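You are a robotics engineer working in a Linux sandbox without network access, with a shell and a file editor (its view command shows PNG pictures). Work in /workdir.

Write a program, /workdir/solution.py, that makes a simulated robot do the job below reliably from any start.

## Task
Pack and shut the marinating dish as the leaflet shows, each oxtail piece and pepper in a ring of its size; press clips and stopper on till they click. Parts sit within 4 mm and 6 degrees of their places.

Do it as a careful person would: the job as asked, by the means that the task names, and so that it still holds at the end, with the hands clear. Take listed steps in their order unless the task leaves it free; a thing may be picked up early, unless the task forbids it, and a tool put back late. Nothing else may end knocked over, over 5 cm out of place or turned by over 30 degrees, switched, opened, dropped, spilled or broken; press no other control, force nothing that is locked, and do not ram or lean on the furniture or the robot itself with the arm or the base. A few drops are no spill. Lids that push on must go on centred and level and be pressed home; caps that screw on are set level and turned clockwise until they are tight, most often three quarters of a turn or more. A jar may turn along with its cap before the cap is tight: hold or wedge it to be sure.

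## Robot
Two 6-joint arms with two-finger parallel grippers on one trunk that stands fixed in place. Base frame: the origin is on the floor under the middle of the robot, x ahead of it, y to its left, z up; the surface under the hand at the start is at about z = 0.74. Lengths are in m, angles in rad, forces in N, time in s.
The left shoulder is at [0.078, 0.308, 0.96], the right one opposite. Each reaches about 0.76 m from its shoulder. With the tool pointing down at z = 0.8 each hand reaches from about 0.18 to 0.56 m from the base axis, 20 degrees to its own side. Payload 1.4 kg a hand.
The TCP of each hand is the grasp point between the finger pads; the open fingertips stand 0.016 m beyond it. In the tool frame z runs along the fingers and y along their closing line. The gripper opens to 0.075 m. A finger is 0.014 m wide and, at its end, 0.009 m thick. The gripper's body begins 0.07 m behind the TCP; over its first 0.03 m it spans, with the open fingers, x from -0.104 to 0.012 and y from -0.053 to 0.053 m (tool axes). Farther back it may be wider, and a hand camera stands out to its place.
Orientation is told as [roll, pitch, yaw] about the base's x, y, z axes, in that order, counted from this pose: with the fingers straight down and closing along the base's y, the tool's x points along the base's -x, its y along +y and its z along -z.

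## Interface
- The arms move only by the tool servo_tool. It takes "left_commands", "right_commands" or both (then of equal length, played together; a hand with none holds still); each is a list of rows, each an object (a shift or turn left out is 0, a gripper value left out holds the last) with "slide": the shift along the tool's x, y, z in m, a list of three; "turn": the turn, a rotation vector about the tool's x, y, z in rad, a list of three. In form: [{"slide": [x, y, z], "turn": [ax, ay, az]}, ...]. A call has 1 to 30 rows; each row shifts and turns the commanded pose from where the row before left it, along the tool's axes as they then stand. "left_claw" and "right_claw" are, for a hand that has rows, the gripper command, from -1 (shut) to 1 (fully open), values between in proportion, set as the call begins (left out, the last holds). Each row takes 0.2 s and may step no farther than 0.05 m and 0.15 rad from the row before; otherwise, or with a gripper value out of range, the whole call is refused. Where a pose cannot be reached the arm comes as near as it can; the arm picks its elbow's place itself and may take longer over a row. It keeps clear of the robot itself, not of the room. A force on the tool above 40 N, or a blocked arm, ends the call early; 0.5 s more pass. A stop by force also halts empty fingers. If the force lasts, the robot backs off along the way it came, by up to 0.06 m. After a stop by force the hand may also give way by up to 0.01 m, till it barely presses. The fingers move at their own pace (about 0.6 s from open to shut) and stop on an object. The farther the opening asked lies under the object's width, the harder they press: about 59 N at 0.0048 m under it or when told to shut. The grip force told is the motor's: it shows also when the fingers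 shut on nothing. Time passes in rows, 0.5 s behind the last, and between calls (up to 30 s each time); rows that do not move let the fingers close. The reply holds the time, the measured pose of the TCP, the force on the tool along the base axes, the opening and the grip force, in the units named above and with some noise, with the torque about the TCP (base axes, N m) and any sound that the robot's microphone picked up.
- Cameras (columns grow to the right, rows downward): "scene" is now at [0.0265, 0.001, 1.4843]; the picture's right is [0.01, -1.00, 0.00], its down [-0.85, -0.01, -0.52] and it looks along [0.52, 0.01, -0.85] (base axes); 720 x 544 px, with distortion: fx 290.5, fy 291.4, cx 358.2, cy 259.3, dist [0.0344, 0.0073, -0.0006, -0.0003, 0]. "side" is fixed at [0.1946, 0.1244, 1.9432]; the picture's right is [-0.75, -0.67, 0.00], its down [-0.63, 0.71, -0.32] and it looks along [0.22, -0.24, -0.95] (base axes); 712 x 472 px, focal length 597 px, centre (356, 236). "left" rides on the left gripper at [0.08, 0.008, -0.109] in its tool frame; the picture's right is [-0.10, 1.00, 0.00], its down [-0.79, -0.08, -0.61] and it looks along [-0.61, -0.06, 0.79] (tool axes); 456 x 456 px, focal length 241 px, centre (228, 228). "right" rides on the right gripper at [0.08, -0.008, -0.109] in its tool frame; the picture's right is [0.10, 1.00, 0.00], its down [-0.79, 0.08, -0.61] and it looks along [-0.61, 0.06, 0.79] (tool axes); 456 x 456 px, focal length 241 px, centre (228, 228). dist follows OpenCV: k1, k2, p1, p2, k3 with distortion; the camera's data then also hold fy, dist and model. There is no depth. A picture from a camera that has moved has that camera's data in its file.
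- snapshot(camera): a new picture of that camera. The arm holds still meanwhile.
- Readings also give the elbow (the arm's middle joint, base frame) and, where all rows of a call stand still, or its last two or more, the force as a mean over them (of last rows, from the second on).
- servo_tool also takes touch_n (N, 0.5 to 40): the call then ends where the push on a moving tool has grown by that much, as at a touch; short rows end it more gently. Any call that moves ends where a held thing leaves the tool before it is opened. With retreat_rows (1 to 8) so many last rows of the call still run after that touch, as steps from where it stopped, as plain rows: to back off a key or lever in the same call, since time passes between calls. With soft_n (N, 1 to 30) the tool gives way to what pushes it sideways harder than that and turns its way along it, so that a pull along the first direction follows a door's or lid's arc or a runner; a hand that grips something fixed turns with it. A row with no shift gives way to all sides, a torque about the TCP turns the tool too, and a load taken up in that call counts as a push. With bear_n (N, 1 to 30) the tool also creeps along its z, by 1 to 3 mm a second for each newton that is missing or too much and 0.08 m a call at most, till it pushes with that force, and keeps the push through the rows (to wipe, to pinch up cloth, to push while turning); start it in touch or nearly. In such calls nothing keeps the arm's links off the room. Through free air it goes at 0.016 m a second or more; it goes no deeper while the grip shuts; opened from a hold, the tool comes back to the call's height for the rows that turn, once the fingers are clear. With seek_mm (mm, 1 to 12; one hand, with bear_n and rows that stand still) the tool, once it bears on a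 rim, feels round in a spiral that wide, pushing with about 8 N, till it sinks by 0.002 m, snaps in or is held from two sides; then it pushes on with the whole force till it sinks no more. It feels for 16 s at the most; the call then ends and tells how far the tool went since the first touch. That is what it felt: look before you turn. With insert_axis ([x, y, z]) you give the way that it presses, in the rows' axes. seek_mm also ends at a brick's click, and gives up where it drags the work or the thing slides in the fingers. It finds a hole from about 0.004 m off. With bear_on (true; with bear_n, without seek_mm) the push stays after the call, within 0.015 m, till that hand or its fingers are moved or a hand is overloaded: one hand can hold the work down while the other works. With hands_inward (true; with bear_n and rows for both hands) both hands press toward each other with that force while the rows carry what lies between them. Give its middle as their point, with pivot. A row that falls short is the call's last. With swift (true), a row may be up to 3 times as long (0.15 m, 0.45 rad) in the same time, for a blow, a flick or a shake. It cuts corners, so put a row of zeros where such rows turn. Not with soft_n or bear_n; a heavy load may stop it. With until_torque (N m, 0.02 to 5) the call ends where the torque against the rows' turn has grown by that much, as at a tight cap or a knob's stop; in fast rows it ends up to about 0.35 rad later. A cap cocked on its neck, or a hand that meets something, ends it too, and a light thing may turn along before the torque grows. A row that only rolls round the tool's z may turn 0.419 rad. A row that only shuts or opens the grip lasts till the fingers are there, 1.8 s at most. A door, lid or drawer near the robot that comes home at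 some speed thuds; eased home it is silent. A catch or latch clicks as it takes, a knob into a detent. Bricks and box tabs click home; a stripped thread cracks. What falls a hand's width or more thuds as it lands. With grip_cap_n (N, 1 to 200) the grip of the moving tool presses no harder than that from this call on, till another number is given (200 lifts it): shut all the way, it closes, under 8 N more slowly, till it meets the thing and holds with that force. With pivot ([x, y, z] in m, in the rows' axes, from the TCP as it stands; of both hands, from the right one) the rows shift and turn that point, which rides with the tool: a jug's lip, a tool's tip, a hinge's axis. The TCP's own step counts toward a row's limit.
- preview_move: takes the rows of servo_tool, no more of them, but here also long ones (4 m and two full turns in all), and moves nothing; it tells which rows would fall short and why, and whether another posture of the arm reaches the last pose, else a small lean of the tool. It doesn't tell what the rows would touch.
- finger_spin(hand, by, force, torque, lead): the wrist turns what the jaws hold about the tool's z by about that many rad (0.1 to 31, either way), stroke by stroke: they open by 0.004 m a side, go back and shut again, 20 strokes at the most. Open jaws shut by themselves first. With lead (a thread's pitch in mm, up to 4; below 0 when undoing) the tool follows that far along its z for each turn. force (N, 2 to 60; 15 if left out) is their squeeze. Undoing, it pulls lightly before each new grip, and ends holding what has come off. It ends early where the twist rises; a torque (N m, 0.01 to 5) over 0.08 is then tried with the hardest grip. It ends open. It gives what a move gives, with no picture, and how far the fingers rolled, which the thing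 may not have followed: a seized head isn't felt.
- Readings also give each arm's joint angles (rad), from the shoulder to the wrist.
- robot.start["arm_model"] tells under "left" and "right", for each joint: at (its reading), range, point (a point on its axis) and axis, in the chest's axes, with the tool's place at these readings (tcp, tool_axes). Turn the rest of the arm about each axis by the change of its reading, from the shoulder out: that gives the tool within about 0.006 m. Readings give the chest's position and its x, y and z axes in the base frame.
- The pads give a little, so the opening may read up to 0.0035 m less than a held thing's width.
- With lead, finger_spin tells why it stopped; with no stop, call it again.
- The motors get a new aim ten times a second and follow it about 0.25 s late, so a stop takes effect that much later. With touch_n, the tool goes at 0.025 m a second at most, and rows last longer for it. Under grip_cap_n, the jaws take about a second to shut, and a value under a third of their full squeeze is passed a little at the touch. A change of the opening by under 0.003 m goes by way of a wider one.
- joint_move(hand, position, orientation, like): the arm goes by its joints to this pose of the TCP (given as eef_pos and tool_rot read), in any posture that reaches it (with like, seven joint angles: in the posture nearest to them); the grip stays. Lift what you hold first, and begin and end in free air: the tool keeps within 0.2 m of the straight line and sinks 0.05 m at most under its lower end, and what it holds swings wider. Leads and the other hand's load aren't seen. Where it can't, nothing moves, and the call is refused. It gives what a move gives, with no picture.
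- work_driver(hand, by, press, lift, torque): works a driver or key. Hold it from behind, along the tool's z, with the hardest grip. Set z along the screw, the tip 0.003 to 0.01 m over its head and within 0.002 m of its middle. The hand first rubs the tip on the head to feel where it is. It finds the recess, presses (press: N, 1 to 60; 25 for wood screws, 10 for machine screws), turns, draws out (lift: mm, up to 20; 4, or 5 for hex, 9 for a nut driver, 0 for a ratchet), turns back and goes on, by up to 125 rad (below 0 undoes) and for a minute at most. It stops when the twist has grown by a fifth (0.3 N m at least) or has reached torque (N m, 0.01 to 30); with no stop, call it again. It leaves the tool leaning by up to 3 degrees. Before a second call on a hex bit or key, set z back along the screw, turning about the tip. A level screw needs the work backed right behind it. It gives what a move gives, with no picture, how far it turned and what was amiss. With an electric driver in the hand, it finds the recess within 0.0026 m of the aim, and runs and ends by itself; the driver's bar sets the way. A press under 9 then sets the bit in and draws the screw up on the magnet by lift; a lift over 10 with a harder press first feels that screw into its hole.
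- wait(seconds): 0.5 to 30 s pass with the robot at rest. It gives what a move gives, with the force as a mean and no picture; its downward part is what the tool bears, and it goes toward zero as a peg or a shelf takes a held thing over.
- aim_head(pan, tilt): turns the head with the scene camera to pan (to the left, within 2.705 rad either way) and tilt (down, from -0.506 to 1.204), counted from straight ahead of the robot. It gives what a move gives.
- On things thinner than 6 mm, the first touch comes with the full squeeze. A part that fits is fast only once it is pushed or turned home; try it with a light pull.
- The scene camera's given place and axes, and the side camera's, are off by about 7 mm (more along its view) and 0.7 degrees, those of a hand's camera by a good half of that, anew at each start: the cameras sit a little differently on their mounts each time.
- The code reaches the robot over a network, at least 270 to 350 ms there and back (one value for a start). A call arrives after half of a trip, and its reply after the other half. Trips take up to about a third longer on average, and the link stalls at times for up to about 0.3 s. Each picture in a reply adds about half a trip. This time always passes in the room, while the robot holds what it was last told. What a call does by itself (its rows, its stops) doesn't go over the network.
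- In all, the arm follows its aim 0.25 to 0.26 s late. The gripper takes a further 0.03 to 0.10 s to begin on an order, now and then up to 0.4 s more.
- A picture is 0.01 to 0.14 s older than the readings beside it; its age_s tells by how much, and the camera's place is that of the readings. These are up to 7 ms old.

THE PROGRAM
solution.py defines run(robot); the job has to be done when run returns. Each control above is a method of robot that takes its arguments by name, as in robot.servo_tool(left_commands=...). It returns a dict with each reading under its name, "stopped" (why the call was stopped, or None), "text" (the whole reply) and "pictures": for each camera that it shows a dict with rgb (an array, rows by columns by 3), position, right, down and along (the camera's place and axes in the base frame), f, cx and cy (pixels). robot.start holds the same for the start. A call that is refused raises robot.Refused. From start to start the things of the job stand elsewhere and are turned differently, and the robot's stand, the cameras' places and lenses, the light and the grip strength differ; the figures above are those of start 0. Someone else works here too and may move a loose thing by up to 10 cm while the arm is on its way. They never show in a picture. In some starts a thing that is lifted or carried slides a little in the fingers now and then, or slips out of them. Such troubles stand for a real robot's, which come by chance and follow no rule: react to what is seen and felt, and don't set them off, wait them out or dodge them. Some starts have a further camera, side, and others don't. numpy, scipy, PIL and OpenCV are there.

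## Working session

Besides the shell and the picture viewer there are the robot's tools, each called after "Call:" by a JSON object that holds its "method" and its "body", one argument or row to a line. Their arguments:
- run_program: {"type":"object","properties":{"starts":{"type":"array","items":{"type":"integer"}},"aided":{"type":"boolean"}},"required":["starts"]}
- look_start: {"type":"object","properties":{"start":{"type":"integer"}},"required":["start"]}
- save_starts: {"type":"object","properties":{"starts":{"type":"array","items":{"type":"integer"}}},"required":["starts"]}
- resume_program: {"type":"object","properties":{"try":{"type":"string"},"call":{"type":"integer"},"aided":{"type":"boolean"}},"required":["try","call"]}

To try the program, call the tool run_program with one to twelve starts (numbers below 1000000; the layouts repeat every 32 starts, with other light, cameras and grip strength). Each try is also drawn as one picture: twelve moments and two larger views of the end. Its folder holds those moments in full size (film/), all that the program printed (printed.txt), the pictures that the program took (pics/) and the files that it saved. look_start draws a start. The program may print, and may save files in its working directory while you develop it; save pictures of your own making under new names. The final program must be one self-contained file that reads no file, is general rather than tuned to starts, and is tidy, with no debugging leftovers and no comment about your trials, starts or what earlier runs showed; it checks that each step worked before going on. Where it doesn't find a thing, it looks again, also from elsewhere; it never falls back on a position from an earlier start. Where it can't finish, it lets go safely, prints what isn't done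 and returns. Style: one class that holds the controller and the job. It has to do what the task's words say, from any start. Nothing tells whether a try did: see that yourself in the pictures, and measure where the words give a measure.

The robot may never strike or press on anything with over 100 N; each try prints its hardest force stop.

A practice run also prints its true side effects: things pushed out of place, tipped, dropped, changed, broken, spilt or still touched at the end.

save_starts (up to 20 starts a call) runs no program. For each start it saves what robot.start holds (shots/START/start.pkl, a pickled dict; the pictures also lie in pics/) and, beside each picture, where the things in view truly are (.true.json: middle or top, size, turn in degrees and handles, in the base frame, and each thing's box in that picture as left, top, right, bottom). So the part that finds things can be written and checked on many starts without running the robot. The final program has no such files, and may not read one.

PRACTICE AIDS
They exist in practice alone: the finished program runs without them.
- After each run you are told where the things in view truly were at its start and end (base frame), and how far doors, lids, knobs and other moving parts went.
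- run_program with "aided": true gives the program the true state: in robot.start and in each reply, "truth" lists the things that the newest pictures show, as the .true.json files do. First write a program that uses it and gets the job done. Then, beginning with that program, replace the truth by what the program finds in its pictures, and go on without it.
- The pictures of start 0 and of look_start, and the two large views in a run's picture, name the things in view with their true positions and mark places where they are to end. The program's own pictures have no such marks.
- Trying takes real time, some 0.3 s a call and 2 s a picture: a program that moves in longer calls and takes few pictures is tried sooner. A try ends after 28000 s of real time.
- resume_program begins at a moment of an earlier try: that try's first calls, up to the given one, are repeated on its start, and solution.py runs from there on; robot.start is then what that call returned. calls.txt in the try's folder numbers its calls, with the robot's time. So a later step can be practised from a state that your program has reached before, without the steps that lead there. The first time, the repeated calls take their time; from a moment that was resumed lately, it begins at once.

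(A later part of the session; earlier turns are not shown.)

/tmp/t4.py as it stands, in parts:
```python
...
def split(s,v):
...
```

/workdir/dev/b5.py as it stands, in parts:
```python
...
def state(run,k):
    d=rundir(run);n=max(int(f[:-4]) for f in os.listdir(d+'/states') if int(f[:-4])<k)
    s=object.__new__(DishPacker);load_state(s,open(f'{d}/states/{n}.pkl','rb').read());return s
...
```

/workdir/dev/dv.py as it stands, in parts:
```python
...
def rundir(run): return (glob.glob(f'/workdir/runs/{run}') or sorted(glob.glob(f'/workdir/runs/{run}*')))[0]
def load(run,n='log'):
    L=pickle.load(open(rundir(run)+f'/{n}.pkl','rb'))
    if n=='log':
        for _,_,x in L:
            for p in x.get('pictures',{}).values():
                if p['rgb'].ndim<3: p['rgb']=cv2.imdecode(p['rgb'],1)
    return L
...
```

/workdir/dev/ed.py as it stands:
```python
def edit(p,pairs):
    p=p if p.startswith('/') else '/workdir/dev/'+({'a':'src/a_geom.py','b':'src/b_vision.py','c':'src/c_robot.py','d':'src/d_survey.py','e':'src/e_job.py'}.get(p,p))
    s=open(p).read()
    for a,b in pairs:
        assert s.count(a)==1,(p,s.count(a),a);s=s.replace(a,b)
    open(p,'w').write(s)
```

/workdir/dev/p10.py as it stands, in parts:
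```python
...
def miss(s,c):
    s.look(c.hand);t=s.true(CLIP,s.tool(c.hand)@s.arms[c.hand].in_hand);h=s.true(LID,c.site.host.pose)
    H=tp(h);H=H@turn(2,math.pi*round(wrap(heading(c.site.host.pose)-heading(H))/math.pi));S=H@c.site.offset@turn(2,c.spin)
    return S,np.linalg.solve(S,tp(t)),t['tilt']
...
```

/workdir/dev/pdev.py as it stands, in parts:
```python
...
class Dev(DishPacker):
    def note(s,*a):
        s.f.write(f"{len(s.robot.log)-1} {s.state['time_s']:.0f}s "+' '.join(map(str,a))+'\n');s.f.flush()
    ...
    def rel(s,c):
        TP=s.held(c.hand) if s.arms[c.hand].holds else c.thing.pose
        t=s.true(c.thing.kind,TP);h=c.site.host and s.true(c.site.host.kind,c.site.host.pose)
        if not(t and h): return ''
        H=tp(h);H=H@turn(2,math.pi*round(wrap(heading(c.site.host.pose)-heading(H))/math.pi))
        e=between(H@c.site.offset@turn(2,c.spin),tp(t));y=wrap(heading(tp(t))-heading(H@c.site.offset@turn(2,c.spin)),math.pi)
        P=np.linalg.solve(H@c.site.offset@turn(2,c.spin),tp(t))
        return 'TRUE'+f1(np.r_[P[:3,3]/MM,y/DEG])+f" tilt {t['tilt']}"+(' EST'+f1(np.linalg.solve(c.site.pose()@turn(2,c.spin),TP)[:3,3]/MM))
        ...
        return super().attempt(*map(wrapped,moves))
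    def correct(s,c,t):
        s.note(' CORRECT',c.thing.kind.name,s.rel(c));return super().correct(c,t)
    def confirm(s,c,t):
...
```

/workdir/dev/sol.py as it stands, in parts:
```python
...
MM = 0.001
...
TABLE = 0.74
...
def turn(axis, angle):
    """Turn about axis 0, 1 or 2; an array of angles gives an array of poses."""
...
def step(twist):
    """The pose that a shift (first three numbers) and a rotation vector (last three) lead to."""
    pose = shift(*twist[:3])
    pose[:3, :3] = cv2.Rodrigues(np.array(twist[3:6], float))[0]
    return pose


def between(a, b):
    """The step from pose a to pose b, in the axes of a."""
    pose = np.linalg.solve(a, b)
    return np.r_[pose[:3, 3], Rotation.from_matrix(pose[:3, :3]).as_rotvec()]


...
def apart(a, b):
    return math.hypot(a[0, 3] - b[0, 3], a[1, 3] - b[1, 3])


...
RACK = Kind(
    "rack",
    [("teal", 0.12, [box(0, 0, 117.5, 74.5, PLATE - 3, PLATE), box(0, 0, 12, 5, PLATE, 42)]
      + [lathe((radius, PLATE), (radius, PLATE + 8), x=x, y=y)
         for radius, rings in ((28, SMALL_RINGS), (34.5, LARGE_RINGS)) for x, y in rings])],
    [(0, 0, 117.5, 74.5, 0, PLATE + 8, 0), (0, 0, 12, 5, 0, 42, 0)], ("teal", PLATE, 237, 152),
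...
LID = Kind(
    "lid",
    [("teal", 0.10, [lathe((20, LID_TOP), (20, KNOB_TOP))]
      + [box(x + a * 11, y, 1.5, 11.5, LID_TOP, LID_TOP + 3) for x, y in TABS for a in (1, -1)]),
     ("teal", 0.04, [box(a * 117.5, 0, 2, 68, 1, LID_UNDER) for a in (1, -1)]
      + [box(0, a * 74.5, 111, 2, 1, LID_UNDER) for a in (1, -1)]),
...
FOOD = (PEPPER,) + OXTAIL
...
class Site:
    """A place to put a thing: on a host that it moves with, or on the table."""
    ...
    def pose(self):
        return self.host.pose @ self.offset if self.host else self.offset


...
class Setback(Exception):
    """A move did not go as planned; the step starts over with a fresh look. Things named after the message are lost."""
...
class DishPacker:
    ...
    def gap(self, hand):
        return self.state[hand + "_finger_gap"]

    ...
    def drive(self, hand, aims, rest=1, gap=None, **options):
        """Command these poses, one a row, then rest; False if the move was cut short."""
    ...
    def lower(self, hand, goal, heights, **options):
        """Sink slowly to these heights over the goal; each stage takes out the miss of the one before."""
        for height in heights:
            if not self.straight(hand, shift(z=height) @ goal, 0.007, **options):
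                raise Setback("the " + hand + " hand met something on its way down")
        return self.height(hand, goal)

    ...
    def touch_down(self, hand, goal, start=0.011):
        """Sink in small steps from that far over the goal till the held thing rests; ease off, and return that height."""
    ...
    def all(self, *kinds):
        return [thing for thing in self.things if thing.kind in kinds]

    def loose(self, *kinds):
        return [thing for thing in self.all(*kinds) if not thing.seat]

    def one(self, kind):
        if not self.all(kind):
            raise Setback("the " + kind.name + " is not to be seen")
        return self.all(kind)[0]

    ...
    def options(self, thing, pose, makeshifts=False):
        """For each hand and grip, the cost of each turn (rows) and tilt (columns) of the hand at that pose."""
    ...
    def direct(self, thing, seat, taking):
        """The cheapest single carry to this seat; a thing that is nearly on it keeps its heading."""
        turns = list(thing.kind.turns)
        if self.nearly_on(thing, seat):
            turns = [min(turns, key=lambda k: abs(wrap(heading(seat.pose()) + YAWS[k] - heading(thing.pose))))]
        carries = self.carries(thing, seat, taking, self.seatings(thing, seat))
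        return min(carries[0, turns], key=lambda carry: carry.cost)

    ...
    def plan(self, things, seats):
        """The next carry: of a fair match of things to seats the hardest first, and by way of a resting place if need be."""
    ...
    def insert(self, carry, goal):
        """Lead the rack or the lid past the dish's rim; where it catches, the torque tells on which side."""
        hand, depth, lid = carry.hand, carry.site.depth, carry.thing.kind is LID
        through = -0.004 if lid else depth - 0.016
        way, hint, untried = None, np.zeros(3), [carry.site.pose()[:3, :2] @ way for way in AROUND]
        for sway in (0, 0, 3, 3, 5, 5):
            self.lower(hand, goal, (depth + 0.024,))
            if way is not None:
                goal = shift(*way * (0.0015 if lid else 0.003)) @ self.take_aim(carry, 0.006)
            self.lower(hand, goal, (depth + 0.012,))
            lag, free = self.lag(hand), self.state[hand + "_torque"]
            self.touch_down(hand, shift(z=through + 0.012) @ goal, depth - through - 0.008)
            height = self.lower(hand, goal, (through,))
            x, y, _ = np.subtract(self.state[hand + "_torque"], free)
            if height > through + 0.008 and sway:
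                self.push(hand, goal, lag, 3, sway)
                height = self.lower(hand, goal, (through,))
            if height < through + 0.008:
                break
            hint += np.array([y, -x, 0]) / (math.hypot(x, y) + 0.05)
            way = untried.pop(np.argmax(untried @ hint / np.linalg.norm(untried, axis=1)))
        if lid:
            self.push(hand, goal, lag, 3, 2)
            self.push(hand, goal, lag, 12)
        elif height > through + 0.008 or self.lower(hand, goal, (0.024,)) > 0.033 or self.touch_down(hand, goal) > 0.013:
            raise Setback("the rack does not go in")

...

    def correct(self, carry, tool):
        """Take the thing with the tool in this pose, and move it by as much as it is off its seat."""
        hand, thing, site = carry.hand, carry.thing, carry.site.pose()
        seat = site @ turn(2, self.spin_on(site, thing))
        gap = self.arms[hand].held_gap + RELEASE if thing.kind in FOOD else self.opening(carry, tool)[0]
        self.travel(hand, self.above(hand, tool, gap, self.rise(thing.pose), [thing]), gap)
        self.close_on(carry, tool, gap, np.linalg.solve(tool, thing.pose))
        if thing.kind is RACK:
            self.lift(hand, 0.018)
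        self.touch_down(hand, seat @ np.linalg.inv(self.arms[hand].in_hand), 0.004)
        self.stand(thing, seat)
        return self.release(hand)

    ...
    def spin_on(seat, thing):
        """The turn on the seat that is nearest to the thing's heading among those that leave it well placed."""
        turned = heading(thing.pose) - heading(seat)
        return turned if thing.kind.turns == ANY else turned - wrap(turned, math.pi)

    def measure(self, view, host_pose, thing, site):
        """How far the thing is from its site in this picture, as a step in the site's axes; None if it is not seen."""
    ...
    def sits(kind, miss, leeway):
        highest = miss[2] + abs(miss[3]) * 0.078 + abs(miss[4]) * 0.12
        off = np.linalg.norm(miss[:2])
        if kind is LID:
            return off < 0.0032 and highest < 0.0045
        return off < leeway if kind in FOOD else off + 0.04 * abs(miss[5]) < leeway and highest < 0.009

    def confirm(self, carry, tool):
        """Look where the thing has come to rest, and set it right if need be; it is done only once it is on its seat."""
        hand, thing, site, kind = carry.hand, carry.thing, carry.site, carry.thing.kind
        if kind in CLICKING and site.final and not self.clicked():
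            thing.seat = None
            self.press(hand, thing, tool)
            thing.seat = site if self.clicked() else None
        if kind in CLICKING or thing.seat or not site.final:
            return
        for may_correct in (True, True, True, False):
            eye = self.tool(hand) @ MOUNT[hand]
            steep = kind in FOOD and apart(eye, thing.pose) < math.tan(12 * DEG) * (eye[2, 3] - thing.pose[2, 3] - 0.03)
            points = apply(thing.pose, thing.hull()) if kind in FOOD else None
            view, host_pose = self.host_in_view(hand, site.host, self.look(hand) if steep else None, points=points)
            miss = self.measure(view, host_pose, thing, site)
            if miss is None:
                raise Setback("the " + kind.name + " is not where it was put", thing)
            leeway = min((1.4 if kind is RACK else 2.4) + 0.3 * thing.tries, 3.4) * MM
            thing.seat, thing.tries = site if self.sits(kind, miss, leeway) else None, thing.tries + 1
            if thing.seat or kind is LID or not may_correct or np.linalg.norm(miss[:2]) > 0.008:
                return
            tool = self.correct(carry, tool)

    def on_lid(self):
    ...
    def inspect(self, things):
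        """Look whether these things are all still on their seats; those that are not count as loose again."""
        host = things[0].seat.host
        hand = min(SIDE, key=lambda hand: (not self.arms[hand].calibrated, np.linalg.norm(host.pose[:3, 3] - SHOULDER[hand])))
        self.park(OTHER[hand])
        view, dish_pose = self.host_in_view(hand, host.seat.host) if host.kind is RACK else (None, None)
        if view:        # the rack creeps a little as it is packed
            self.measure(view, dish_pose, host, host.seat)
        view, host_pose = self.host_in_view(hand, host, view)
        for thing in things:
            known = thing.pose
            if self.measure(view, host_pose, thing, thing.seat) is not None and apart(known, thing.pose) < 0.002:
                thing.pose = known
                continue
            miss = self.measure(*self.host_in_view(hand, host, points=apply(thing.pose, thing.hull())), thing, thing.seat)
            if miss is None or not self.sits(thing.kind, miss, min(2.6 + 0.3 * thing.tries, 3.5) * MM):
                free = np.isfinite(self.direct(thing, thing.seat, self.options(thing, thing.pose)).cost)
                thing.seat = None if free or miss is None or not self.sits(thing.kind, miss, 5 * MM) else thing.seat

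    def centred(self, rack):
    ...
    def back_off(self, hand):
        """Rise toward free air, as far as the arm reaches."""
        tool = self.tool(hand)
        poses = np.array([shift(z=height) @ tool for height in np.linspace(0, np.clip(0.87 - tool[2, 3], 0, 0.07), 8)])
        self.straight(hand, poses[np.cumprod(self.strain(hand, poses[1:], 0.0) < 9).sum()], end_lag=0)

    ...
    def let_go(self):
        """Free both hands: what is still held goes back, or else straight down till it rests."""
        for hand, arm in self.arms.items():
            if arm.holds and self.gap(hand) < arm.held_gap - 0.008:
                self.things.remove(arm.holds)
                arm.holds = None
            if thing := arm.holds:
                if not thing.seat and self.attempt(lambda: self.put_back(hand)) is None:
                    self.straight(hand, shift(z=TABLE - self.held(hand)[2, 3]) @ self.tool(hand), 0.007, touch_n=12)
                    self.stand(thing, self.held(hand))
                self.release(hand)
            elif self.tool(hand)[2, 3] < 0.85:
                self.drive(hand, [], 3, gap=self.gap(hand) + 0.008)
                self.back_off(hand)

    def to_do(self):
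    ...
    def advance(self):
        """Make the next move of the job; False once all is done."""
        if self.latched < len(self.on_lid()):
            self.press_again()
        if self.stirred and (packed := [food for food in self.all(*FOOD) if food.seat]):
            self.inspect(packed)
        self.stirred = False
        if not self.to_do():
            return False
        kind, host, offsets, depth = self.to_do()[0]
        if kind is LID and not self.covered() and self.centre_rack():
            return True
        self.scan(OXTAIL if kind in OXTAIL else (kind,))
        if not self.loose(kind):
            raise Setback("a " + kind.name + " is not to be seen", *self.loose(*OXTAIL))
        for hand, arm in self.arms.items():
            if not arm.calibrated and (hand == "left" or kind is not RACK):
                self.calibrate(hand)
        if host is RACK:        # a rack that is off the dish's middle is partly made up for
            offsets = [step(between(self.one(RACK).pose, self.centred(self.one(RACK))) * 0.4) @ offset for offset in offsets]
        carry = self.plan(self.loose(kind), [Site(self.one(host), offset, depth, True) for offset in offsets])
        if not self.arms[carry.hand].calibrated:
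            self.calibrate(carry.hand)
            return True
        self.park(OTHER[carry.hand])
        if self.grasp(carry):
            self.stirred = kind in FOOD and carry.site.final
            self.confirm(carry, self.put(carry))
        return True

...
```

```bash
cd /workdir/dev; cat > /tmp/x.py <<'E'
from dv import *
L=pickle.load(open(rundir('035_start69')+'/log.pkl','rb'))
for k in (74,75,76,77,78,444,445,446,447):
    n,a,r=L[k];print(k,n,r['time_s'],{x:a[x] for x in a if 'comm' not in x and x not in('hidden','tool','camera_pose','items')},r['right_eef_pos'],r['right_tool_rot'],r['right_contact_force'],r['right_finger_gap'],r['right_finger_force'],r['stopped'],[l for l in r['text'].split('\n') if not re.match(r'(left|right|chest|time|head)',l)][:3] if 0 else '')
print(L[445][2]['text'][-500:])
L=pickle.load(open(rundir('035_start75')+'/log.pkl','rb'))
for k in range(43,49):
    n,a,r=L[k];print(k,n,r['left_eef_pos'],r['left_contact_force'],r['left_torque'],r['left_finger_gap'])
E
PYTHONPATH=.:$PYTHONPATH python /tmp/x.py; sed -n '/^30 /,/^51 /p' ../runs/035_start75/notes.txt | cut -c1-170; sed -n '/^77 /,/^100 /p' ../runs/035_start69/notes.txt | grep -v "locate\|hold"| cut -c1-170 | head; sed -n 60,150p src/b_vision.py
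```

```text
74 servo_tool 207.0 {'right_claw': 0.14666666666666672} [0.2319, -0.043, 0.8104] [0.012, 0.156, 1.763] [0.5, 0.6, -0.1] 0.0429 0.1 None 
75 servo_tool 208.9 {} [0.2308, -0.0445, 0.7931] [0.014, 0.159, 1.765] [0.4, -0.2, 0.0] 0.0429 0.0 None 
76 servo_tool 210.5 {'right_claw': 0.3573333333333335} [0.2309, -0.0441, 0.7925] [0.012, 0.157, 1.763] [0.2, 0.4, -0.3] 0.051 0.0 None 
77 servo_tool 211.7 {} [0.2311, -0.044, 0.7926] [0.012, 0.155, 1.763] [0.7, 1.7, 0.0] 0.051 0.1 stopped in row 2 (right hand): the arm was blocked (hand on the robot's body); the commanded pose is now the measured one 
78 servo_tool 218.7 {} [0.1049, -0.5846, 0.9583] [-0.03, 0.047, -1.395] [-0.8, 2.6, -2.1] 0.051 0.1 None 
444 servo_tool 1151.6 {} [0.4937, -0.2391, 0.7654] [0.014, 0.028, 0.857] [0.4, -0.9, 0.4] 0.0528 0.1 None 
445 servo_tool 1153.5 {'grip_cap_n': 200.0, 'right_claw': -1.0} [0.493, -0.2391, 0.7629] [0.017, 0.033, 0.859] [-1.0, 0.3, -1.0] 0.0002 42.3 None 
446 servo_tool 1155.1 {'right_claw': -0.7813333333333333} [0.4924, -0.2393, 0.7618] [0.017, 0.033, 0.859] [0.5, 1.2, 0.5] 0.008 0.2 None 
447 servo_tool 1157.6 {} [0.4909, -0.2426, 0.8255] [0.024, 0.04, 0.857] [-0.1, 0.0, -1.0] 0.008 0.1 None 
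17, 0.033, 0.859]
right_contact_force: [-1.0, 0.3, -1.0]
right_mean force: [-1.89, -0.56, 0.47]
right_torque: [0.03, -0.02, 0.01]
right_finger_gap: 0.0002
right_finger_force: 42.3
right_joint angles: [0.204, 1.028, 0.0, 1.168, 0.983, 1.576, -0.654]
right_elbow: [0.3004, -0.2518, 1.0971]
right joints allow a turn about the tool's z of: [2.793, -1.396]
chest position: [-0.0, -0.0, 0.9599]
chest axes: [[1.0, 0.0, 0.0], [0.0, 1.0, 0.0], [0.0, 0.0, 1.0]]
head pan, tilt: [-0.12, 0.998]
stops so far: 1
43 servo_tool [0.35, -0.1092, 0.8116] [-0.1, -0.4, -1.5] [0.04, -0.01, -0.02] 0.0112
44 servo_tool [0.3498, -0.1109, 0.8027] [-1.8, 1.8, -1.0] [0.0, 0.01, -0.02] 0.0112
45 servo_tool [0.3485, -0.1114, 0.7957] [-0.2, 0.7, -1.5] [-0.04, 0.0, 0.0] 0.0112
46 servo_tool [0.3502, -0.1136, 0.804] [-1.8, 2.3, -1.4] [-0.07, -0.01, -0.04] 0.0112
47 servo_tool [0.3494, -0.1141, 0.8078] [2.4, -3.0, -1.5] [0.05, 0.0, -0.03] 0.0112
48 servo_tool [0.3492, -0.1113, 0.8044] [0.1, 1.0, -1.1] [-0.05, 0.0, -0.03] 0.0112
30 85s    hold sup 0.76 c0.91 seen 0.60 h27 gap 11.2 moved [-0.7 0.2 -0.8 0.1 0.1 0.1] err[-3.7 -6.0 6.0 0.0]
30 85s   aim: tool off [-10.2 -2.2 -67.2 1.0 0.5 -0.0] world [-2.3 -0.9 68.0] TRUE[-3.0 4.0 62.0 0.0] tilt 1 EST[-0.5 3.0 68.0]
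31 87s   lower [78.0] at [-0.2 -0.2 76.8] F[0.7 -1.9 -1.3] M[-0.4 -0.2] lag[2.0 0.5 10.7]
32 89s   lower [66.0] at [-1.0 1.4 67.2] F[1.4 -2.1 0.1] M[0.4 0.4] lag[2.6 -1.2 9.5]
33 91s   lower [10.0] at [0.8 -1.5 16.8] F[1.0 -0.9 -0.4] M[0.0 -0.1] lag[1.6 -0.1 2.5]
35 97s    home 2 at [0.1 -0.8 2.3] F[1.0 -2.6 -1.1] M[0.0 0.0] lag[1.0 -0.6 4.4]
41 116s    home 4 at [-1.2 -1.4 2.1] F[3.4 -4.0 -1.0] M[0.5 0.4] lag[2.1 0.9 2.3]
41 116s   touch 9 h 5.2 at [-1.2 -1.4 8.4] F[3.4 -4.0 -1.0] M[0.5 0.4] lag[2.1 0.9 2.3]
42 118s   lower [38.0] at [0.1 -0.9 41.0] F[-0.6 -0.4 0.3] M[0.2 0.0] lag[1.4 1.2 -0.7]
43 120s   lower [24.0] at [-0.2 2.2 21.3] F[-0.1 -0.4 -1.5] M[0.4 -0.1] lag[1.5 -0.9 2.1]
44 122s   lower [13.0] at [0.3 1.1 12.4] F[-1.8 1.8 -1.0] M[0.0 0.1] lag[0.9 -2.2 2.7]
45 125s    home 1 at [-0.9 0.7 -5.5] F[-0.2 0.7 -1.5] M[-0.4 0.0] lag[1.8 -2.9 8.4]
48 134s    home 2 at [-0.2 0.7 -0.6] F[0.1 1.0 -1.1] M[-0.5 0.0] lag[1.9 -1.3 6.0]
48 134s   touch 5 h 13.6 at [-0.2 0.7 14.0] F[0.1 1.0 -1.1] M[-0.5 0.0] lag[1.9 -1.3 6.0]
48 134s SETBACK the rack does not go in
51 144s   lower [13.0] at [-0.4 -0.6 12.4] F[0.1 -0.3 -0.5] M[0.1 0.1] lag[1.7 1.7 0.8]
77 212s   !!  stopped in row 2 (right hand): the arm was blocked (hand on the robot's body); the commanded pose is now the measured one
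80 220s survey 17 dish[-13.0 -7.0 -0.0 0.3] lid[-7.3 0.9 -0.0 0.0] pepp[-13.2 -6.8 0.0 61.6] pepp[-11.8 -1.6 0.0 -63.7] larg[-8.6 -2.9 0.0 172.0] larg[-9.4 -3.9 -0.0 -8.0
80 220s PLAN pepper [493.2 39.4 740.0] left seat [341.6 -71.6 753.0] cost 2.3 w31 face 240 tilt 0 spin 75   cpu 0.3
83 232s   lower [36.0] at [1.1 1.8 36.6] F[0.1 -0.5 -0.3] M[-0.1 0.2] lag[-4.9 -0.2 -9.1]
85 236s   lower [13.0 0.0] at [-0.8 -0.2 0.1] F[-0.9 -0.1 0.2] M[0.4 0.2] lag[-3.8 1.6 -9.9]
86 239s  take True gap 28.0
89 246s   aim: tool off [-3.3 -6.7 -76.2 0.0 0.0 0.0] world [6.5 -1.7 76.2] TRUE[-6.0 -0.2 77.0 65.1] tilt 0 EST[-6.7 -0.0 77.9]
91 252s   lower [52.0 17.0] at [-1.3 -1.3 18.6] F[-1.9 2.9 -0.4] M[-0.2 -0.3] lag[-3.5 0.5 -6.4]
92 252s   aim: tool off [2.3 -1.2 -19.0 -0.0 0.0 0.0] world [-0.8 -2.3 19.0] TRUE[0.7 1.6 20.0 65.1] tilt 0 EST[0.2 2.4 21.1]
93 256s   lower [13.0] at [2.2 0.4 12.4] F[-4.3 4.5 0.3] M[0.2 -0.4] lag[-4.0 1.4 -6.4]
    patch: tuple = None     # (colour, its height, its length, its width) as seen from above
    grips: tuple = ()
    turns: tuple = (0, 12)  # turns that leave it as well placed, in 24ths
    swing: float = 6 * DEG  # how far its heading may be off in the head's picture
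    force: float = 200.0
    holes: np.ndarray = None


ANY = tuple(range(24))
ALONG = (23, 0, 1, 11, 12, 13)
FLOOR, RIM, PLATE, LID_UNDER, LID_TOP, KNOB_TOP = 6, 60, 7, 8, 12, 34
PEPPER_RINGS, SMALL_RINGS, LARGE_RINGS = [(36, 0), (-36, 0)], [(0, 44), (0, -44)], fourfold(76, 38)
TABS = fourfold(139.5, 38)

DISH = Kind(
    "dish",
    [("glass", 0.06, [np.vstack([lathe((7, 1.5), (7, RIM), x=x, y=y) for x, y in fourfold(118, 75)])]
      + [box(x, y, 15, 13.5, 54, RIM) for x, y in fourfold(138, 38)])],
    [(a * 124, 0, 3, 82, 0, RIM, 0) for a in (1, -1)] + [(0, a * 81, 125, 3, 0, RIM, 0) for a in (1, -1)]
    + [(x, y, 14, 14, 0, RIM, 0) for x, y in TABS])
RACK = Kind(
    "rack",
    [("teal", 0.12, [box(0, 0, 117.5, 74.5, PLATE - 3, PLATE), box(0, 0, 12, 5, PLATE, 42)]
      + [lathe((radius, PLATE), (radius, PLATE + 8), x=x, y=y)
         for radius, rings in ((28, SMALL_RINGS), (34.5, LARGE_RINGS)) for x, y in rings])],
    [(0, 0, 117.5, 74.5, 0, PLATE + 8, 0), (0, 0, 12, 5, 0, 42, 0)], ("teal", PLATE, 237, 152),
    with_makeshifts(Grip((0, 12), 10, 31), 24, (15, 30)) + with_makeshifts(Grip((6, 18), 24, 31, 0.3), 10, (15, 30))
    + (Grip((0, 12), 10, 37, 1.5),),
    holes=np.array([(x + r * math.cos(k * 60 * DEG), y + r * math.sin(k * 60 * DEG), PLATE - 0.2)
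                    for x, y in SMALL_RINGS + LARGE_RINGS for k, r in enumerate([13] * 6 + [0])]
                   + [(x, y, PLATE - 0.2) for x, y in PEPPER_RINGS]) * MM)
RING_WALLS = ("shade", 0.12, [lathe((radius, PLATE - 0.5), (radius - 0.6, PLATE + 4.5), x=x, y=y) for radius, rings
                              in ((17.3, PEPPER_RINGS), (27.4, SMALL_RINGS), (33.7, LARGE_RINGS)) for x, y in rings])
LID = Kind(
    "lid",
    [("teal", 0.10, [lathe((20, LID_TOP), (20, KNOB_TOP))]
      + [box(x + a * 11, y, 1.5, 11.5, LID_TOP, LID_TOP + 3) for x, y in TABS for a in (1, -1)]),
     ("teal", 0.04, [box(a * 117.5, 0, 2, 68, 1, LID_UNDER) for a in (1, -1)]
      + [box(0, a * 74.5, 111, 2, 1, LID_UNDER) for a in (1, -1)]),
     ("glass", 0.03, [box(0, 0, 125, 82, LID_UNDER, LID_TOP)]
      + [box(x, y, 15, 14, LID_UNDER, LID_TOP) for x, y in fourfold(138, 38)])],
    [(0, 0, 125, 82, 0, LID_TOP, 0), (0, 0, 20, 20, 0, KNOB_TOP, 20)] + [(x, y, 14, 14, 0, 15, 0) for x, y in TABS],
    ("teal", 23, 52, 40), (Grip(ANY, 40, 24),))
TRAY = Kind(
    "tray", [("glass", 0.08, [np.vstack([lathe((4, 0), (15, 12), (15, 14), x=x, y=y) for x, y in fourfold(104, 61)])])],
    [(a * 115, 0, 4, 76, 0, 17, 0) for a in (1, -1)] + [(0, a * 72, 119, 4, 0, 17, 0) for a in (1, -1)],
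    ("white", 10, 238, 152))
PEPPER = Kind(
    "pepper", [("orange", 0.15, [lathe((8, 0), (12.5, 9), (15, 21), (12, 27), (6, 29))])],
    [(0, 0, 15.5, 15.5, 0, 32, 15.5)], ("orange", 16, 33, 28), (Grip(ANY, 31, 19),), ANY, 0.0, 20)
SMALL = Kind(
    "small oxtail",
    [("curry", 0.1, [crown((18.0, 19.2, 19.8, 14.9, 14.0, 15.1, 19.9, 18.5, 22.3, 17.9, 18.4, 20.4),
                           (29, 29.5, 33.5, 31.5, 28, 29.5, 29.5, 35, 31.5, 28.5, 32.5, 34.5), 35.4, 4.7)])],
    [(0, 0, 21.5, 19.5, 0, 35, 18)], ("curry", 32, 38, 34),
    (Grip(ANY, 43, 25), Grip(ANY, 43, 25, 0.4, beyond=-3)), ANY, 15 * DEG, 25)
LARGE = Kind(
    "large oxtail",
    [("curry", 0.1, [crown((24.6, 25.3, 20.5, 21.6, 23.4, 24.0, 26.6, 26.3, 16.2, 17.4, 23.9, 25.4),
                           (32, 28.5, 29.5, 30, 32.5, 31, 31.5, 32, 33, 34, 32.5, 33.5), 33.3, 1.9, half)
                     for half in (range(9), (8, 9, 10, 11, 0, 2))])],
    [(0, 0, 28, 23.5, 0, 35, 23)], ("curry", 32, 52, 41),
    (Grip(ALONG, 48, 25), Grip(ANY, 55, 25, 0.7)), ANY, 15 * DEG, 25)
CLIP = Kind(
    "clip", [("blue", 0.2, [box(0, 0, 18.2, 7.1, 16.3, 22.8)] + [box(a * 16.8, 0, 1.4, 7.1, 0.8, 22.8) for a in (1, -1)])],
    [(0, 0, 18.5, 8, 0, 23, 0)], ("blue", 16, 41, 21),
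    with_makeshifts(Grip((6, 18), 37, 17), 16, (12, 24, 35), (-12, 12))
    + with_makeshifts(Grip((0, 12), 16, 17, 0.5), 37, (13, 26, 40), (-12, 12), (7,)),
    swing=24 * DEG)
STOPPER = Kind(
    "stopper", [("red", 0.15, [lathe((11, 12.5), (11, 25)), lathe((5.5, 0), (5.5, 12.5))])],
    [(0, 0, 11, 11, 0, 25, 11)], ("red", 18, 26, 21), (Grip(ANY, 22, 22),), ANY, 0.0)
FLAT = (DISH, RACK, LID, TRAY)
OXTAIL = (SMALL, LARGE)
FOOD = (PEPPER,) + OXTAIL
CLICKING = (CLIP, STOPPER)

# The leaflet's steps in order: the part, the part that takes it, its seats on that, and how deep it sinks into them.
STEPS = [(RACK, DISH, [shift(z=FLOOR * MM)], (RIM - FLOOR) * MM)]
STEPS += [(kind, RACK, [shift(x * MM, y * MM, PLATE * MM) for x, y in rings], (RIM - FLOOR - PLATE) * MM)
          for kind, rings in zip(FOOD, (PEPPER_RINGS, SMALL_RINGS, LARGE_RINGS))]
STEPS += [(LID, DISH, [shift(z=(RIM - LID_UNDER) * MM)], LID_UNDER * MM),
          (CLIP, LID, [upright(x * MM, y * MM, -6 * MM, 90 * DEG) for x, y in TABS], 16 * MM),
          (STOPPER, LID, [shift(z=21.5 * MM)], 12.5 * MM)]
COUNT = {DISH: 1, TRAY: 1, **{kind: len(seats) for kind, _, seats, _ in STEPS}}


# ---------------------------------------------------------------- pictures

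CELL = 0.002
NEAREST = 0.03
```

```bash
cd /workdir; for r in runs/03[2-5]_*; do awk -v r=${r#runs/} '/CORRECT (large|small|pepper)/{if(p)print r,a,"|",p,"->",$0; p=$0;a=last;next} /aim:/{last=$0;sub(/.*TRUE/,"held TRUE",last)} /CONFIRM/{if(p)print r,a,"|",p,"->",$0;p=""}' $r/notes.txt | sed -e 's/[0-9]* [0-9]*s  CO[RN][A-Z]*//g' -e 's/ oxtail//g' -e 's/tilt [0-2] //g' -e 's/_start/:/' -e 's/\(\[[^ ]* [^ ]*\) [^]]*\]/\1]/g'; done | cut -c1-170
```

```text
032:64 held TRUE[-2.0 1.0] EST[-0.9 1.0] |  large TRUE[-2.0 1.0] EST[-2.5 1.1] ->  large True TRUE[2.0 -1.0] EST[0.8 -0.8]
032:66 held TRUE[-2.5 -3.2] EST[1.9 0.9] |  large TRUE[-1.7 -1.4] EST[-2.3 -1.4] ->  large True TRUE[0.5 -1.3] EST[-0.5 -0.8]
033:66 held TRUE[0.7 -2.7] EST[0.3 -0.7] |  pepper TRUE[0.7 -2.7] EST[0.7 -2.5] ->  pepper True TRUE[1.4 0.4] EST[0.6 -0.0]
033:70 held TRUE[2.0 0.0] EST[1.2 -0.5] |  large TRUE[2.4 -1.3] EST[2.3 -1.2] ->  large True TRUE[-1.7 -0.4] EST[-1.1 0.4]
033:70 held TRUE[2.7 -0.2] EST[-0.8 0.3] |  large TRUE[1.9 3.1] EST[1.9 2.1] ->  large True TRUE[0.0 -1.0] EST[-0.1 -0.9]
034:72 held TRUE[2.5 1.2] EST[1.0 1.3] |  small TRUE[2.5 1.2] EST[2.3 1.4] ->  small True TRUE[-0.8 -1.8] EST[-0.9 -0.7]
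034:79 held TRUE[-2.5 1.3] EST[-0.1 -0.6] |  large TRUE[-1.7 -0.8] EST[-1.9 -1.9] ->  large True TRUE[-0.0 -0.3] EST[-0.5 -1.2]
034:79 held TRUE[1.1 3.2] tilt 6 EST[0.6 1.2] |  large TRUE[0.7 5.2] EST[1.1 4.6] ->  large True TRUE[-0.1 -0.2] EST[0.4 -0.7]
035:68 held TRUE[-2.5 0.8] EST[-1.3 -0.0] |  large TRUE[-2.5 0.8] EST[-3.0 1.9] ->  large TRUE[-1.5 3.8] EST[-1.2 3.5]
035:68 held TRUE[-2.5 0.8] EST[-1.3 -0.0] |  large TRUE[-1.5 3.8] EST[-1.2 3.5] ->  large TRUE[0.5 -3.2] EST[0.4 -3.2]
035:68 held TRUE[-2.5 0.8] EST[-1.3 -0.0] |  large TRUE[0.5 -3.2] EST[0.4 -3.2] ->  large False TRUE[0.5 -3.2] EST[0.4 -3.2]
035:69 held TRUE[0.7 -1.2] EST[1.1 0.1] |  large TRUE[2.2 -1.2] EST[3.0 -1.1] ->  large True TRUE[0.8 0.3] EST[1.1 1.4]
035:69 held TRUE[1.6 2.0] tilt 3 EST[-0.6 -1.0] |  large TRUE[0.6 2.3] EST[0.2 2.4] ->  large True TRUE[-1.1 -0.4] EST[-2.1 -0.8]
035:77 held TRUE[-1.2 3.2] EST[-0.6 -0.1] |  large TRUE[-1.2 3.2] EST[-1.4 2.2] ->  large True TRUE[-0.1 0.2] EST[-0.4 -0.6]
035:78 held TRUE[-0.9 -0.8] EST[-0.7 -0.9] |  large TRUE[0.1 2.2] EST[-0.3 2.6] ->  large True TRUE[-0.1 -1.4] EST[-0.4 -1.4]
```

```bash
cd /workdir/dev; cat > /tmp/x.py <<'E'
from ed import edit
edit('e',[('''    def correct(self, carry, tool):
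        """Take the thing with the tool in this pose, and move it by as much as it is off its seat."""
        hand, thing, site = carry.hand, carry.thing, carry.site.pose()
        seat = site @ turn(2, self.spin_on(site, thing))
''','''    def correct(self, carry, tool, share=1.0):
        """Take the thing with the tool in this pose, and move it by that share of the way to its seat."""
        hand, thing, site = carry.hand, carry.thing, carry.site.pose()
        seat = thing.pose @ step(between(thing.pose, site @ turn(2, self.spin_on(site, thing))) * share)
'''),
('''        for may_correct in (True, True, True, False):
''','''        for share in (1.0, 0.65, 0.65, None):
'''),
('''            if thing.seat or kind is LID or not may_correct or np.linalg.norm(miss[:2]) > 0.008:
                return
            tool = self.correct(carry, tool)
''','''            if thing.seat or kind is LID or not share or np.linalg.norm(miss[:2]) > 0.008:
                return
            tool = self.correct(carry, tool, share)
'''),
('''            if miss is None or not self.sits(thing.kind, miss, min(2.6 + 0.3 * thing.tries, 3.5) * MM):
                free = np.isfinite(self.direct(thing, thing.seat, self.options(thing, thing.pose)).cost)
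                thing.seat = None if free or miss is None or not self.sits(thing.kind, miss, 5 * MM) else thing.seat
''','''            if miss is None or not self.sits(thing.kind, miss, 5 * MM) or not self.good_enough(thing, thing.seat):
                thing.seat = None

    def good_enough(self, thing, seat):
        """Whether the thing may stay where it is on its seat; the harder it is to set right, the more is let pass."""
        off = apart(thing.pose, seat.pose())
        if not min(2.6 + 0.3 * thing.tries, 3.5) * MM < off < 5 * MM:
            return off < 5 * MM
        return thing.tries > 7 or not np.isfinite(self.direct(thing, seat, self.options(thing, thing.pose)).cost)
'''),
('''            known = thing.pose
            if self.measure(view, host_pose, thing, thing.seat) is not None and apart(known, thing.pose) < 0.002:
                thing.pose = known
                continue
''','''            known = thing.pose
            if self.measure(view, host_pose, thing, thing.seat) is not None and apart(known, thing.pose) < 0.002:
                thing.pose = known
                continue
'''),
('''        carry = self.plan(self.loose(kind), [Site(self.one(host), offset, depth, True) for offset in offsets])
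''','''        seats = [Site(self.one(host), offset, depth, True) for offset in offsets]
        for thing, seat in ((thing, seat) for thing in self.loose(kind) for seat in seats if kind in FOOD + (RACK,)):
            if thing.tries and thing.pose[2, 3] < TABLE + 0.02 and self.good_enough(thing, seat):
                thing.seat, self.stirred = seat, True
                return True
        carry = self.plan(self.loose(kind), seats)
'''),
('''        elif height > through + 0.008 or self.lower(hand, goal, (0.024,)) > 0.033 or self.touch_down(hand, goal) > 0.013:
''','''        elif (height > through + 0.008 or self.lower(hand, goal, (0.024,)) > 0.033
              or all(self.touch_down(hand, goal) > 0.013 for _ in range(2))):
'''),
('''                self.drive(hand, [], 3, gap=self.gap(hand) + 0.008)
                self.back_off(hand)
''','''                if self.state[hand + "_finger_force"] > 3:
                    self.drive(hand, [], 3, gap=self.gap(hand) + 0.008)
                self.back_off(hand)
''')])
edit('wrap.py',[('''    def correct(s,c,t):
        s.note(' CORRECT',c.thing.kind.name,s.rel(c));return super().correct(c,t)''','''    def correct(s,c,t,*a):
        s.note(' CORRECT',c.thing.kind.name,s.rel(c));return super().correct(c,t,*a)''')])
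E
PYTHONPATH=.:$PYTHONPATH python /tmp/x.py; cat p11.py build.py; ls ../runs/035_start68/states | sort -n | tail -8
```

```text
def probe(s):
    h='right';s.call('joint_move',hand=h,position=list(s.state[h+'_eef_pos']),orientation=list(s.state[h+'_tool_rot']),like=list(s.state[h+'_joint angles']));s.arms[h].aim=s.reading(h)
    for i in range(7):
        if s.to_do(): s.attempt(s.advance) or s.attempt(s.let_go,s.survey)
Dev.probe=probe
# build.py [final | extra.py ...] [RUN:call]
import glob,sys,base64,pickle
src=''.join(open(f).read() for f in sorted(glob.glob('/workdir/dev/src/[a-e]_*.py')))
open('/workdir/dev/sol.py','w').write(src)
A=sys.argv[1:]
if A==['final']: open('/workdir/solution.py','w').write(src)
elif A:
    out=src+'\n\n'+open('/workdir/dev/wrap.py').read()+open('/workdir/dev/pdev.py').read()
    for a in A:
        if ':' in a:
            run,k=a.split(':');d=glob.glob('/workdir/runs/'+run+'*')[0];L=pickle.load(open(d+'/log.pkl','rb'))
            st={}
            for x in L[:int(k)+1]: st.update({n:v for n,v in x[2].items() if n.startswith(('left_','right_','time_s'))})
            out+=f"\nRESUME=({k},{base64.b64encode(open(f'{d}/states/{k}.pkl','rb').read())!r},{st!r})\n"
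        elif a not in('pdev.py','dev'): out+='\n'+open('/workdir/dev/'+a).read()
    open('/workdir/solution.py','w').write(out)
290.pkl
315.pkl
342.pkl
367.pkl
448.pkl
457.pkl
459.pkl
461.pklTraceback (most recent call last):
  File "/tmp/x.py", line 61, in <module>
    edit('wrap.py',[('''    def correct(s,c,t):
    ~~~~^^^^^^^^^^^^^^^^^^^^^^^^^^^^^^^^^^^^^^^
            s.note(' CORRECT',c.thing.kind.name,s.rel(c));return super().correct(c,t)''','''    def correct(s,c,t,*a):
            ^^^^^^^^^^^^^^^^^^^^^^^^^^^^^^^^^^^^^^^^^^^^^^^^^^^^^^^^^^^^^^^^^^^^^^^^^^^^^^^^^^^^^^^^^^^^^^^^^^^^^^^^^^
            s.note(' CORRECT',c.thing.kind.name,s.rel(c));return super().correct(c,t,*a)''')])
            ^^^^^^^^^^^^^^^^^^^^^^^^^^^^^^^^^^^^^^^^^^^^^^^^^^^^^^^^^^^^^^^^^^^^^^^^^^^^^^^^^^
  File "/workdir/dev/ed.py", line 5, in edit
    assert s.count(a)==1,(p,s.count(a),a);s=s.replace(a,b)
           ^^^^^^^^^^^^^
AssertionError: ('/workdir/dev/wrap.py', 0, "    def correct(s,c,t):\n        s.note(' CORRECT',c.thing.kind.name,s.rel(c));return super().correct(c,t)")
```

```bash
cd /workdir/dev; cat > /tmp/x.py <<'E'
from ed import edit
edit('e',[('''        for thing, seat in ((thing, seat) for thing in self.loose(kind) for seat in seats if kind in FOOD + (RACK,)):
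            if thing.tries and thing.pose[2, 3] < TABLE + 0.02 and self.good_enough(thing, seat):
''','''        for thing, seat in ((thing, seat) for thing in self.loose(kind) for seat in seats):
            if kind in FOOD and self.good_enough(thing, seat):
'''),
('''            if self.measure(view, host_pose, thing, thing.seat) is not None and apart(known, thing.pose) < 0.002:
''','''            if thing.tries and self.measure(view, host_pose, thing, thing.seat) is not None and apart(known, thing.pose) < 0.002:
'''),
('''            if miss is None or not self.sits(thing.kind, miss, 5 * MM) or not self.good_enough(thing, thing.seat):
                thing.seat = None
''','''            if miss is None or not self.sits(thing.kind, miss, 5 * MM) or not self.good_enough(thing, thing.seat):
                thing.seat = None
            if miss is None:
                raise Setback("the " + thing.kind.name + " is no longer where it was put", thing)
''')])
edit('pdev.py',[('''    def correct(s,c,t):
        s.note(' CORRECT',c.thing.kind.name,s.rel(c));return super().correct(c,t)''','''    def correct(s,c,t,*a):
        s.note(' CORRECT',c.thing.kind.name,s.rel(c));return super().correct(c,t,*a)''')])
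E
PYTHONPATH=.:$PYTHONPATH python /tmp/x.py; tail -22 pdev.py; cat nofood.py pat.py; python build.py pat.py p11.py 035_start68:448
```

```text
            return f
        return super().attempt(*map(wrapped,moves))
    def correct(s,c,t,*a):
        s.note(' CORRECT',c.thing.kind.name,s.rel(c));return super().correct(c,t,*a)
    def confirm(s,c,t):
        try: super().confirm(c,t)
        finally: s.note(' CONFIRM',c.thing.kind.name,bool(c.thing.seat),s.rel(c))
_init=Setback.__init__
def run(robot):
    r=Logged(robot)
    if RESUME:
        r.start=dict(r.start,pictures={h:dict(position=[0,0,0],right=[1,0,0],down=[0,1,0],along=[0,0,1]) for h in SIDE});r.log+=[('pad',{},{})]*RESUME[0]
        for k,v in RESUME[2].items(): r.start.setdefault(k,v)
    s=Dev(r);s.f=open('notes.txt','w')
    if RESUME: load_state(s,_b64.b64decode(RESUME[1]))
    if 'START' in globals(): vars(s).update(START)
    def init(e,*a): _init(e,*a);s.note('SETBACK',a[0])
    Setback.__init__=init
    try: s.probe() if hasattr(s,'probe') else s.run()
    finally:
        r.log[0]=('start',{},dict(r.log[0][2],pictures={n:dict(p,rgb=cv2.imencode('.jpg',p['rgb'])[1]) for n,p in r.log[0][2]['pictures'].items() if 'rgb' in p}))
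        r.save();s.note('END')
STEPS[1:4]=[]
_ins=DishPacker.inspect
Dev.inspect=lambda s,k: True if k is FOOD else _ins(s,k)
PATIENCE=5
PATIENCE=6
```

Call:
{"method": "resume_program", "body": {
  "try": "035_start68",
  "call": 448,
  "aided": true
}}

```text
start 68: the program ran to its end; ended at 1488 s after 143 calls; force stops 0; side effects: none; picture: runs/036_start68/film.png
truly, at the start (base frame, m): marinating dish middle [0.405, -0.24, 0.77], turned -89.0 degrees; marinating rack middle [0.552, 0.066, 0.761], turned -93.0 degrees; large curried oxtail piece middle [0.404, 0.125, 0.761], turned -70.0 degrees; large curried oxtail piece middle [0.404, 0.05, 0.761], turned -3.0 degrees; large curried oxtail piece middle [0.336, -0.025, 0.761], turned 64.0 degrees; large curried oxtail piece middle [0.336, 0.125, 0.761], turned 131.0 degrees; small curried oxtail piece middle [0.414, 0.209, 0.757], turned -132.0 degrees; small curried oxtail piece middle [0.404, -0.026, 0.761], turned -3.0 degrees; scotch bonnet pepper middle [0.53, -0.106, 0.756], turned 160.0 degrees; scotch bonnet pepper middle [0.577, -0.173, 0.756], turned -15.0 degrees; marinating lid middle [0.502, -0.596, 0.757], turned -96.0 degrees; lid clip middle [0.533, -0.302, 0.751], turned -70.0 degrees; lid clip middle [0.365, -0.455, 0.751], turned 154.0 degrees; lid clip middle [0.545, -0.24, 0.751], turned -73.0 degrees; lid clip middle [0.586, -0.367, 0.751], turned 102.0 degrees; vent stopper middle [0.533, -0.379, 0.752], turned 63.0 degrees
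truly, at the end (base frame, m): marinating dish middle [0.406, -0.24, 0.77], turned -89.0 degrees; marinating rack middle [0.406, -0.239, 0.767], turned -89.0 degrees; large curried oxtail piece middle [0.368, -0.315, 0.77], turned -38.0 degrees; large curried oxtail piece middle [0.445, -0.314, 0.77], turned 21.0 degrees; large curried oxtail piece middle [0.367, -0.165, 0.77], turned -115.0 degrees; large curried oxtail piece middle [0.442, -0.162, 0.77], turned 9.0 degrees; small curried oxtail piece middle [0.45, -0.238, 0.77], turned 105.0 degrees; small curried oxtail piece middle [0.362, -0.242, 0.77], turned 45.0 degrees; scotch bonnet pepper middle [0.405, -0.202, 0.769], turned -23.0 degrees; scotch bonnet pepper middle [0.407, -0.274, 0.769], turned -43.0 degrees; marinating lid middle [0.406, -0.24, 0.81], turned -89.0 degrees; lid clip middle [0.366, -0.101, 0.799], turned 92.0 degrees; lid clip middle [0.442, -0.1, 0.799], turned -89.0 degrees; lid clip middle [0.37, -0.379, 0.799], turned -89.0 degrees; lid clip middle [0.318, -0.508, 0.751], turned 19.0 degrees; vent stopper middle [0.533, -0.379, 0.752], turned 63.0 degrees
```

```bash
cd /workdir/dev; grep -v "locate\|hold\|lower\|home" ../runs/036_start68/notes.txt | head -8 | cut -c1-170; python build.py pat.py
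```

```text
451 1159s  INSPECTED True est [0.3 -0.0 0.1] rack[-1.0 0.0 -0.0] la1.5/2.1 la0.5/1.4 la1.4/0.5 la4.3/4.5 sm0.2/1.2 sm2.2/1.2 sc1.1/2.0 sc1.1/2.0
451 1159s PLAN large oxtail [454.3 -166.9 753.0] right seat [450.6 -167.9 753.0] cost 9.0 w55 face 255 tilt 0 spin 15   cpu 0.1
458 1174s  take True gap 47.6
460 1176s   aim: tool off [-0.0 1.9 -6.0 0.0 0.0 -0.0] world [0.1 1.9 6.0] TRUE[1.5 -0.4 5.0 4.5] tilt 1 EST[1.9 -0.2 6.4]
467 1199s   touch 7 h 0.0 at [0.3 -0.5 1.9] F[0.1 0.1 -0.4] M[0.1 0.3] lag[-0.1 0.1 0.2]
468 1199s   aim: tool off [-0.3 -1.9 -1.9 -0.0 0.0 0.0] world [0.3 -1.9 1.9] TRUE[-1.6 -1.2 2.0 4.5] tilt 0 EST[-1.9 -0.2 2.1]
470 1202s   aim: tool off [0.8 0.1 -0.3 0.0 0.0 -0.0] world [-0.8 0.1 0.3] TRUE[0.5 -0.3 0.0 4.5] tilt 0 EST[0.1 0.8 0.2]
474 1211s   sits large oxtail True [0.1 0.5 0.2 -0.0 -0.0 -0.5]
```

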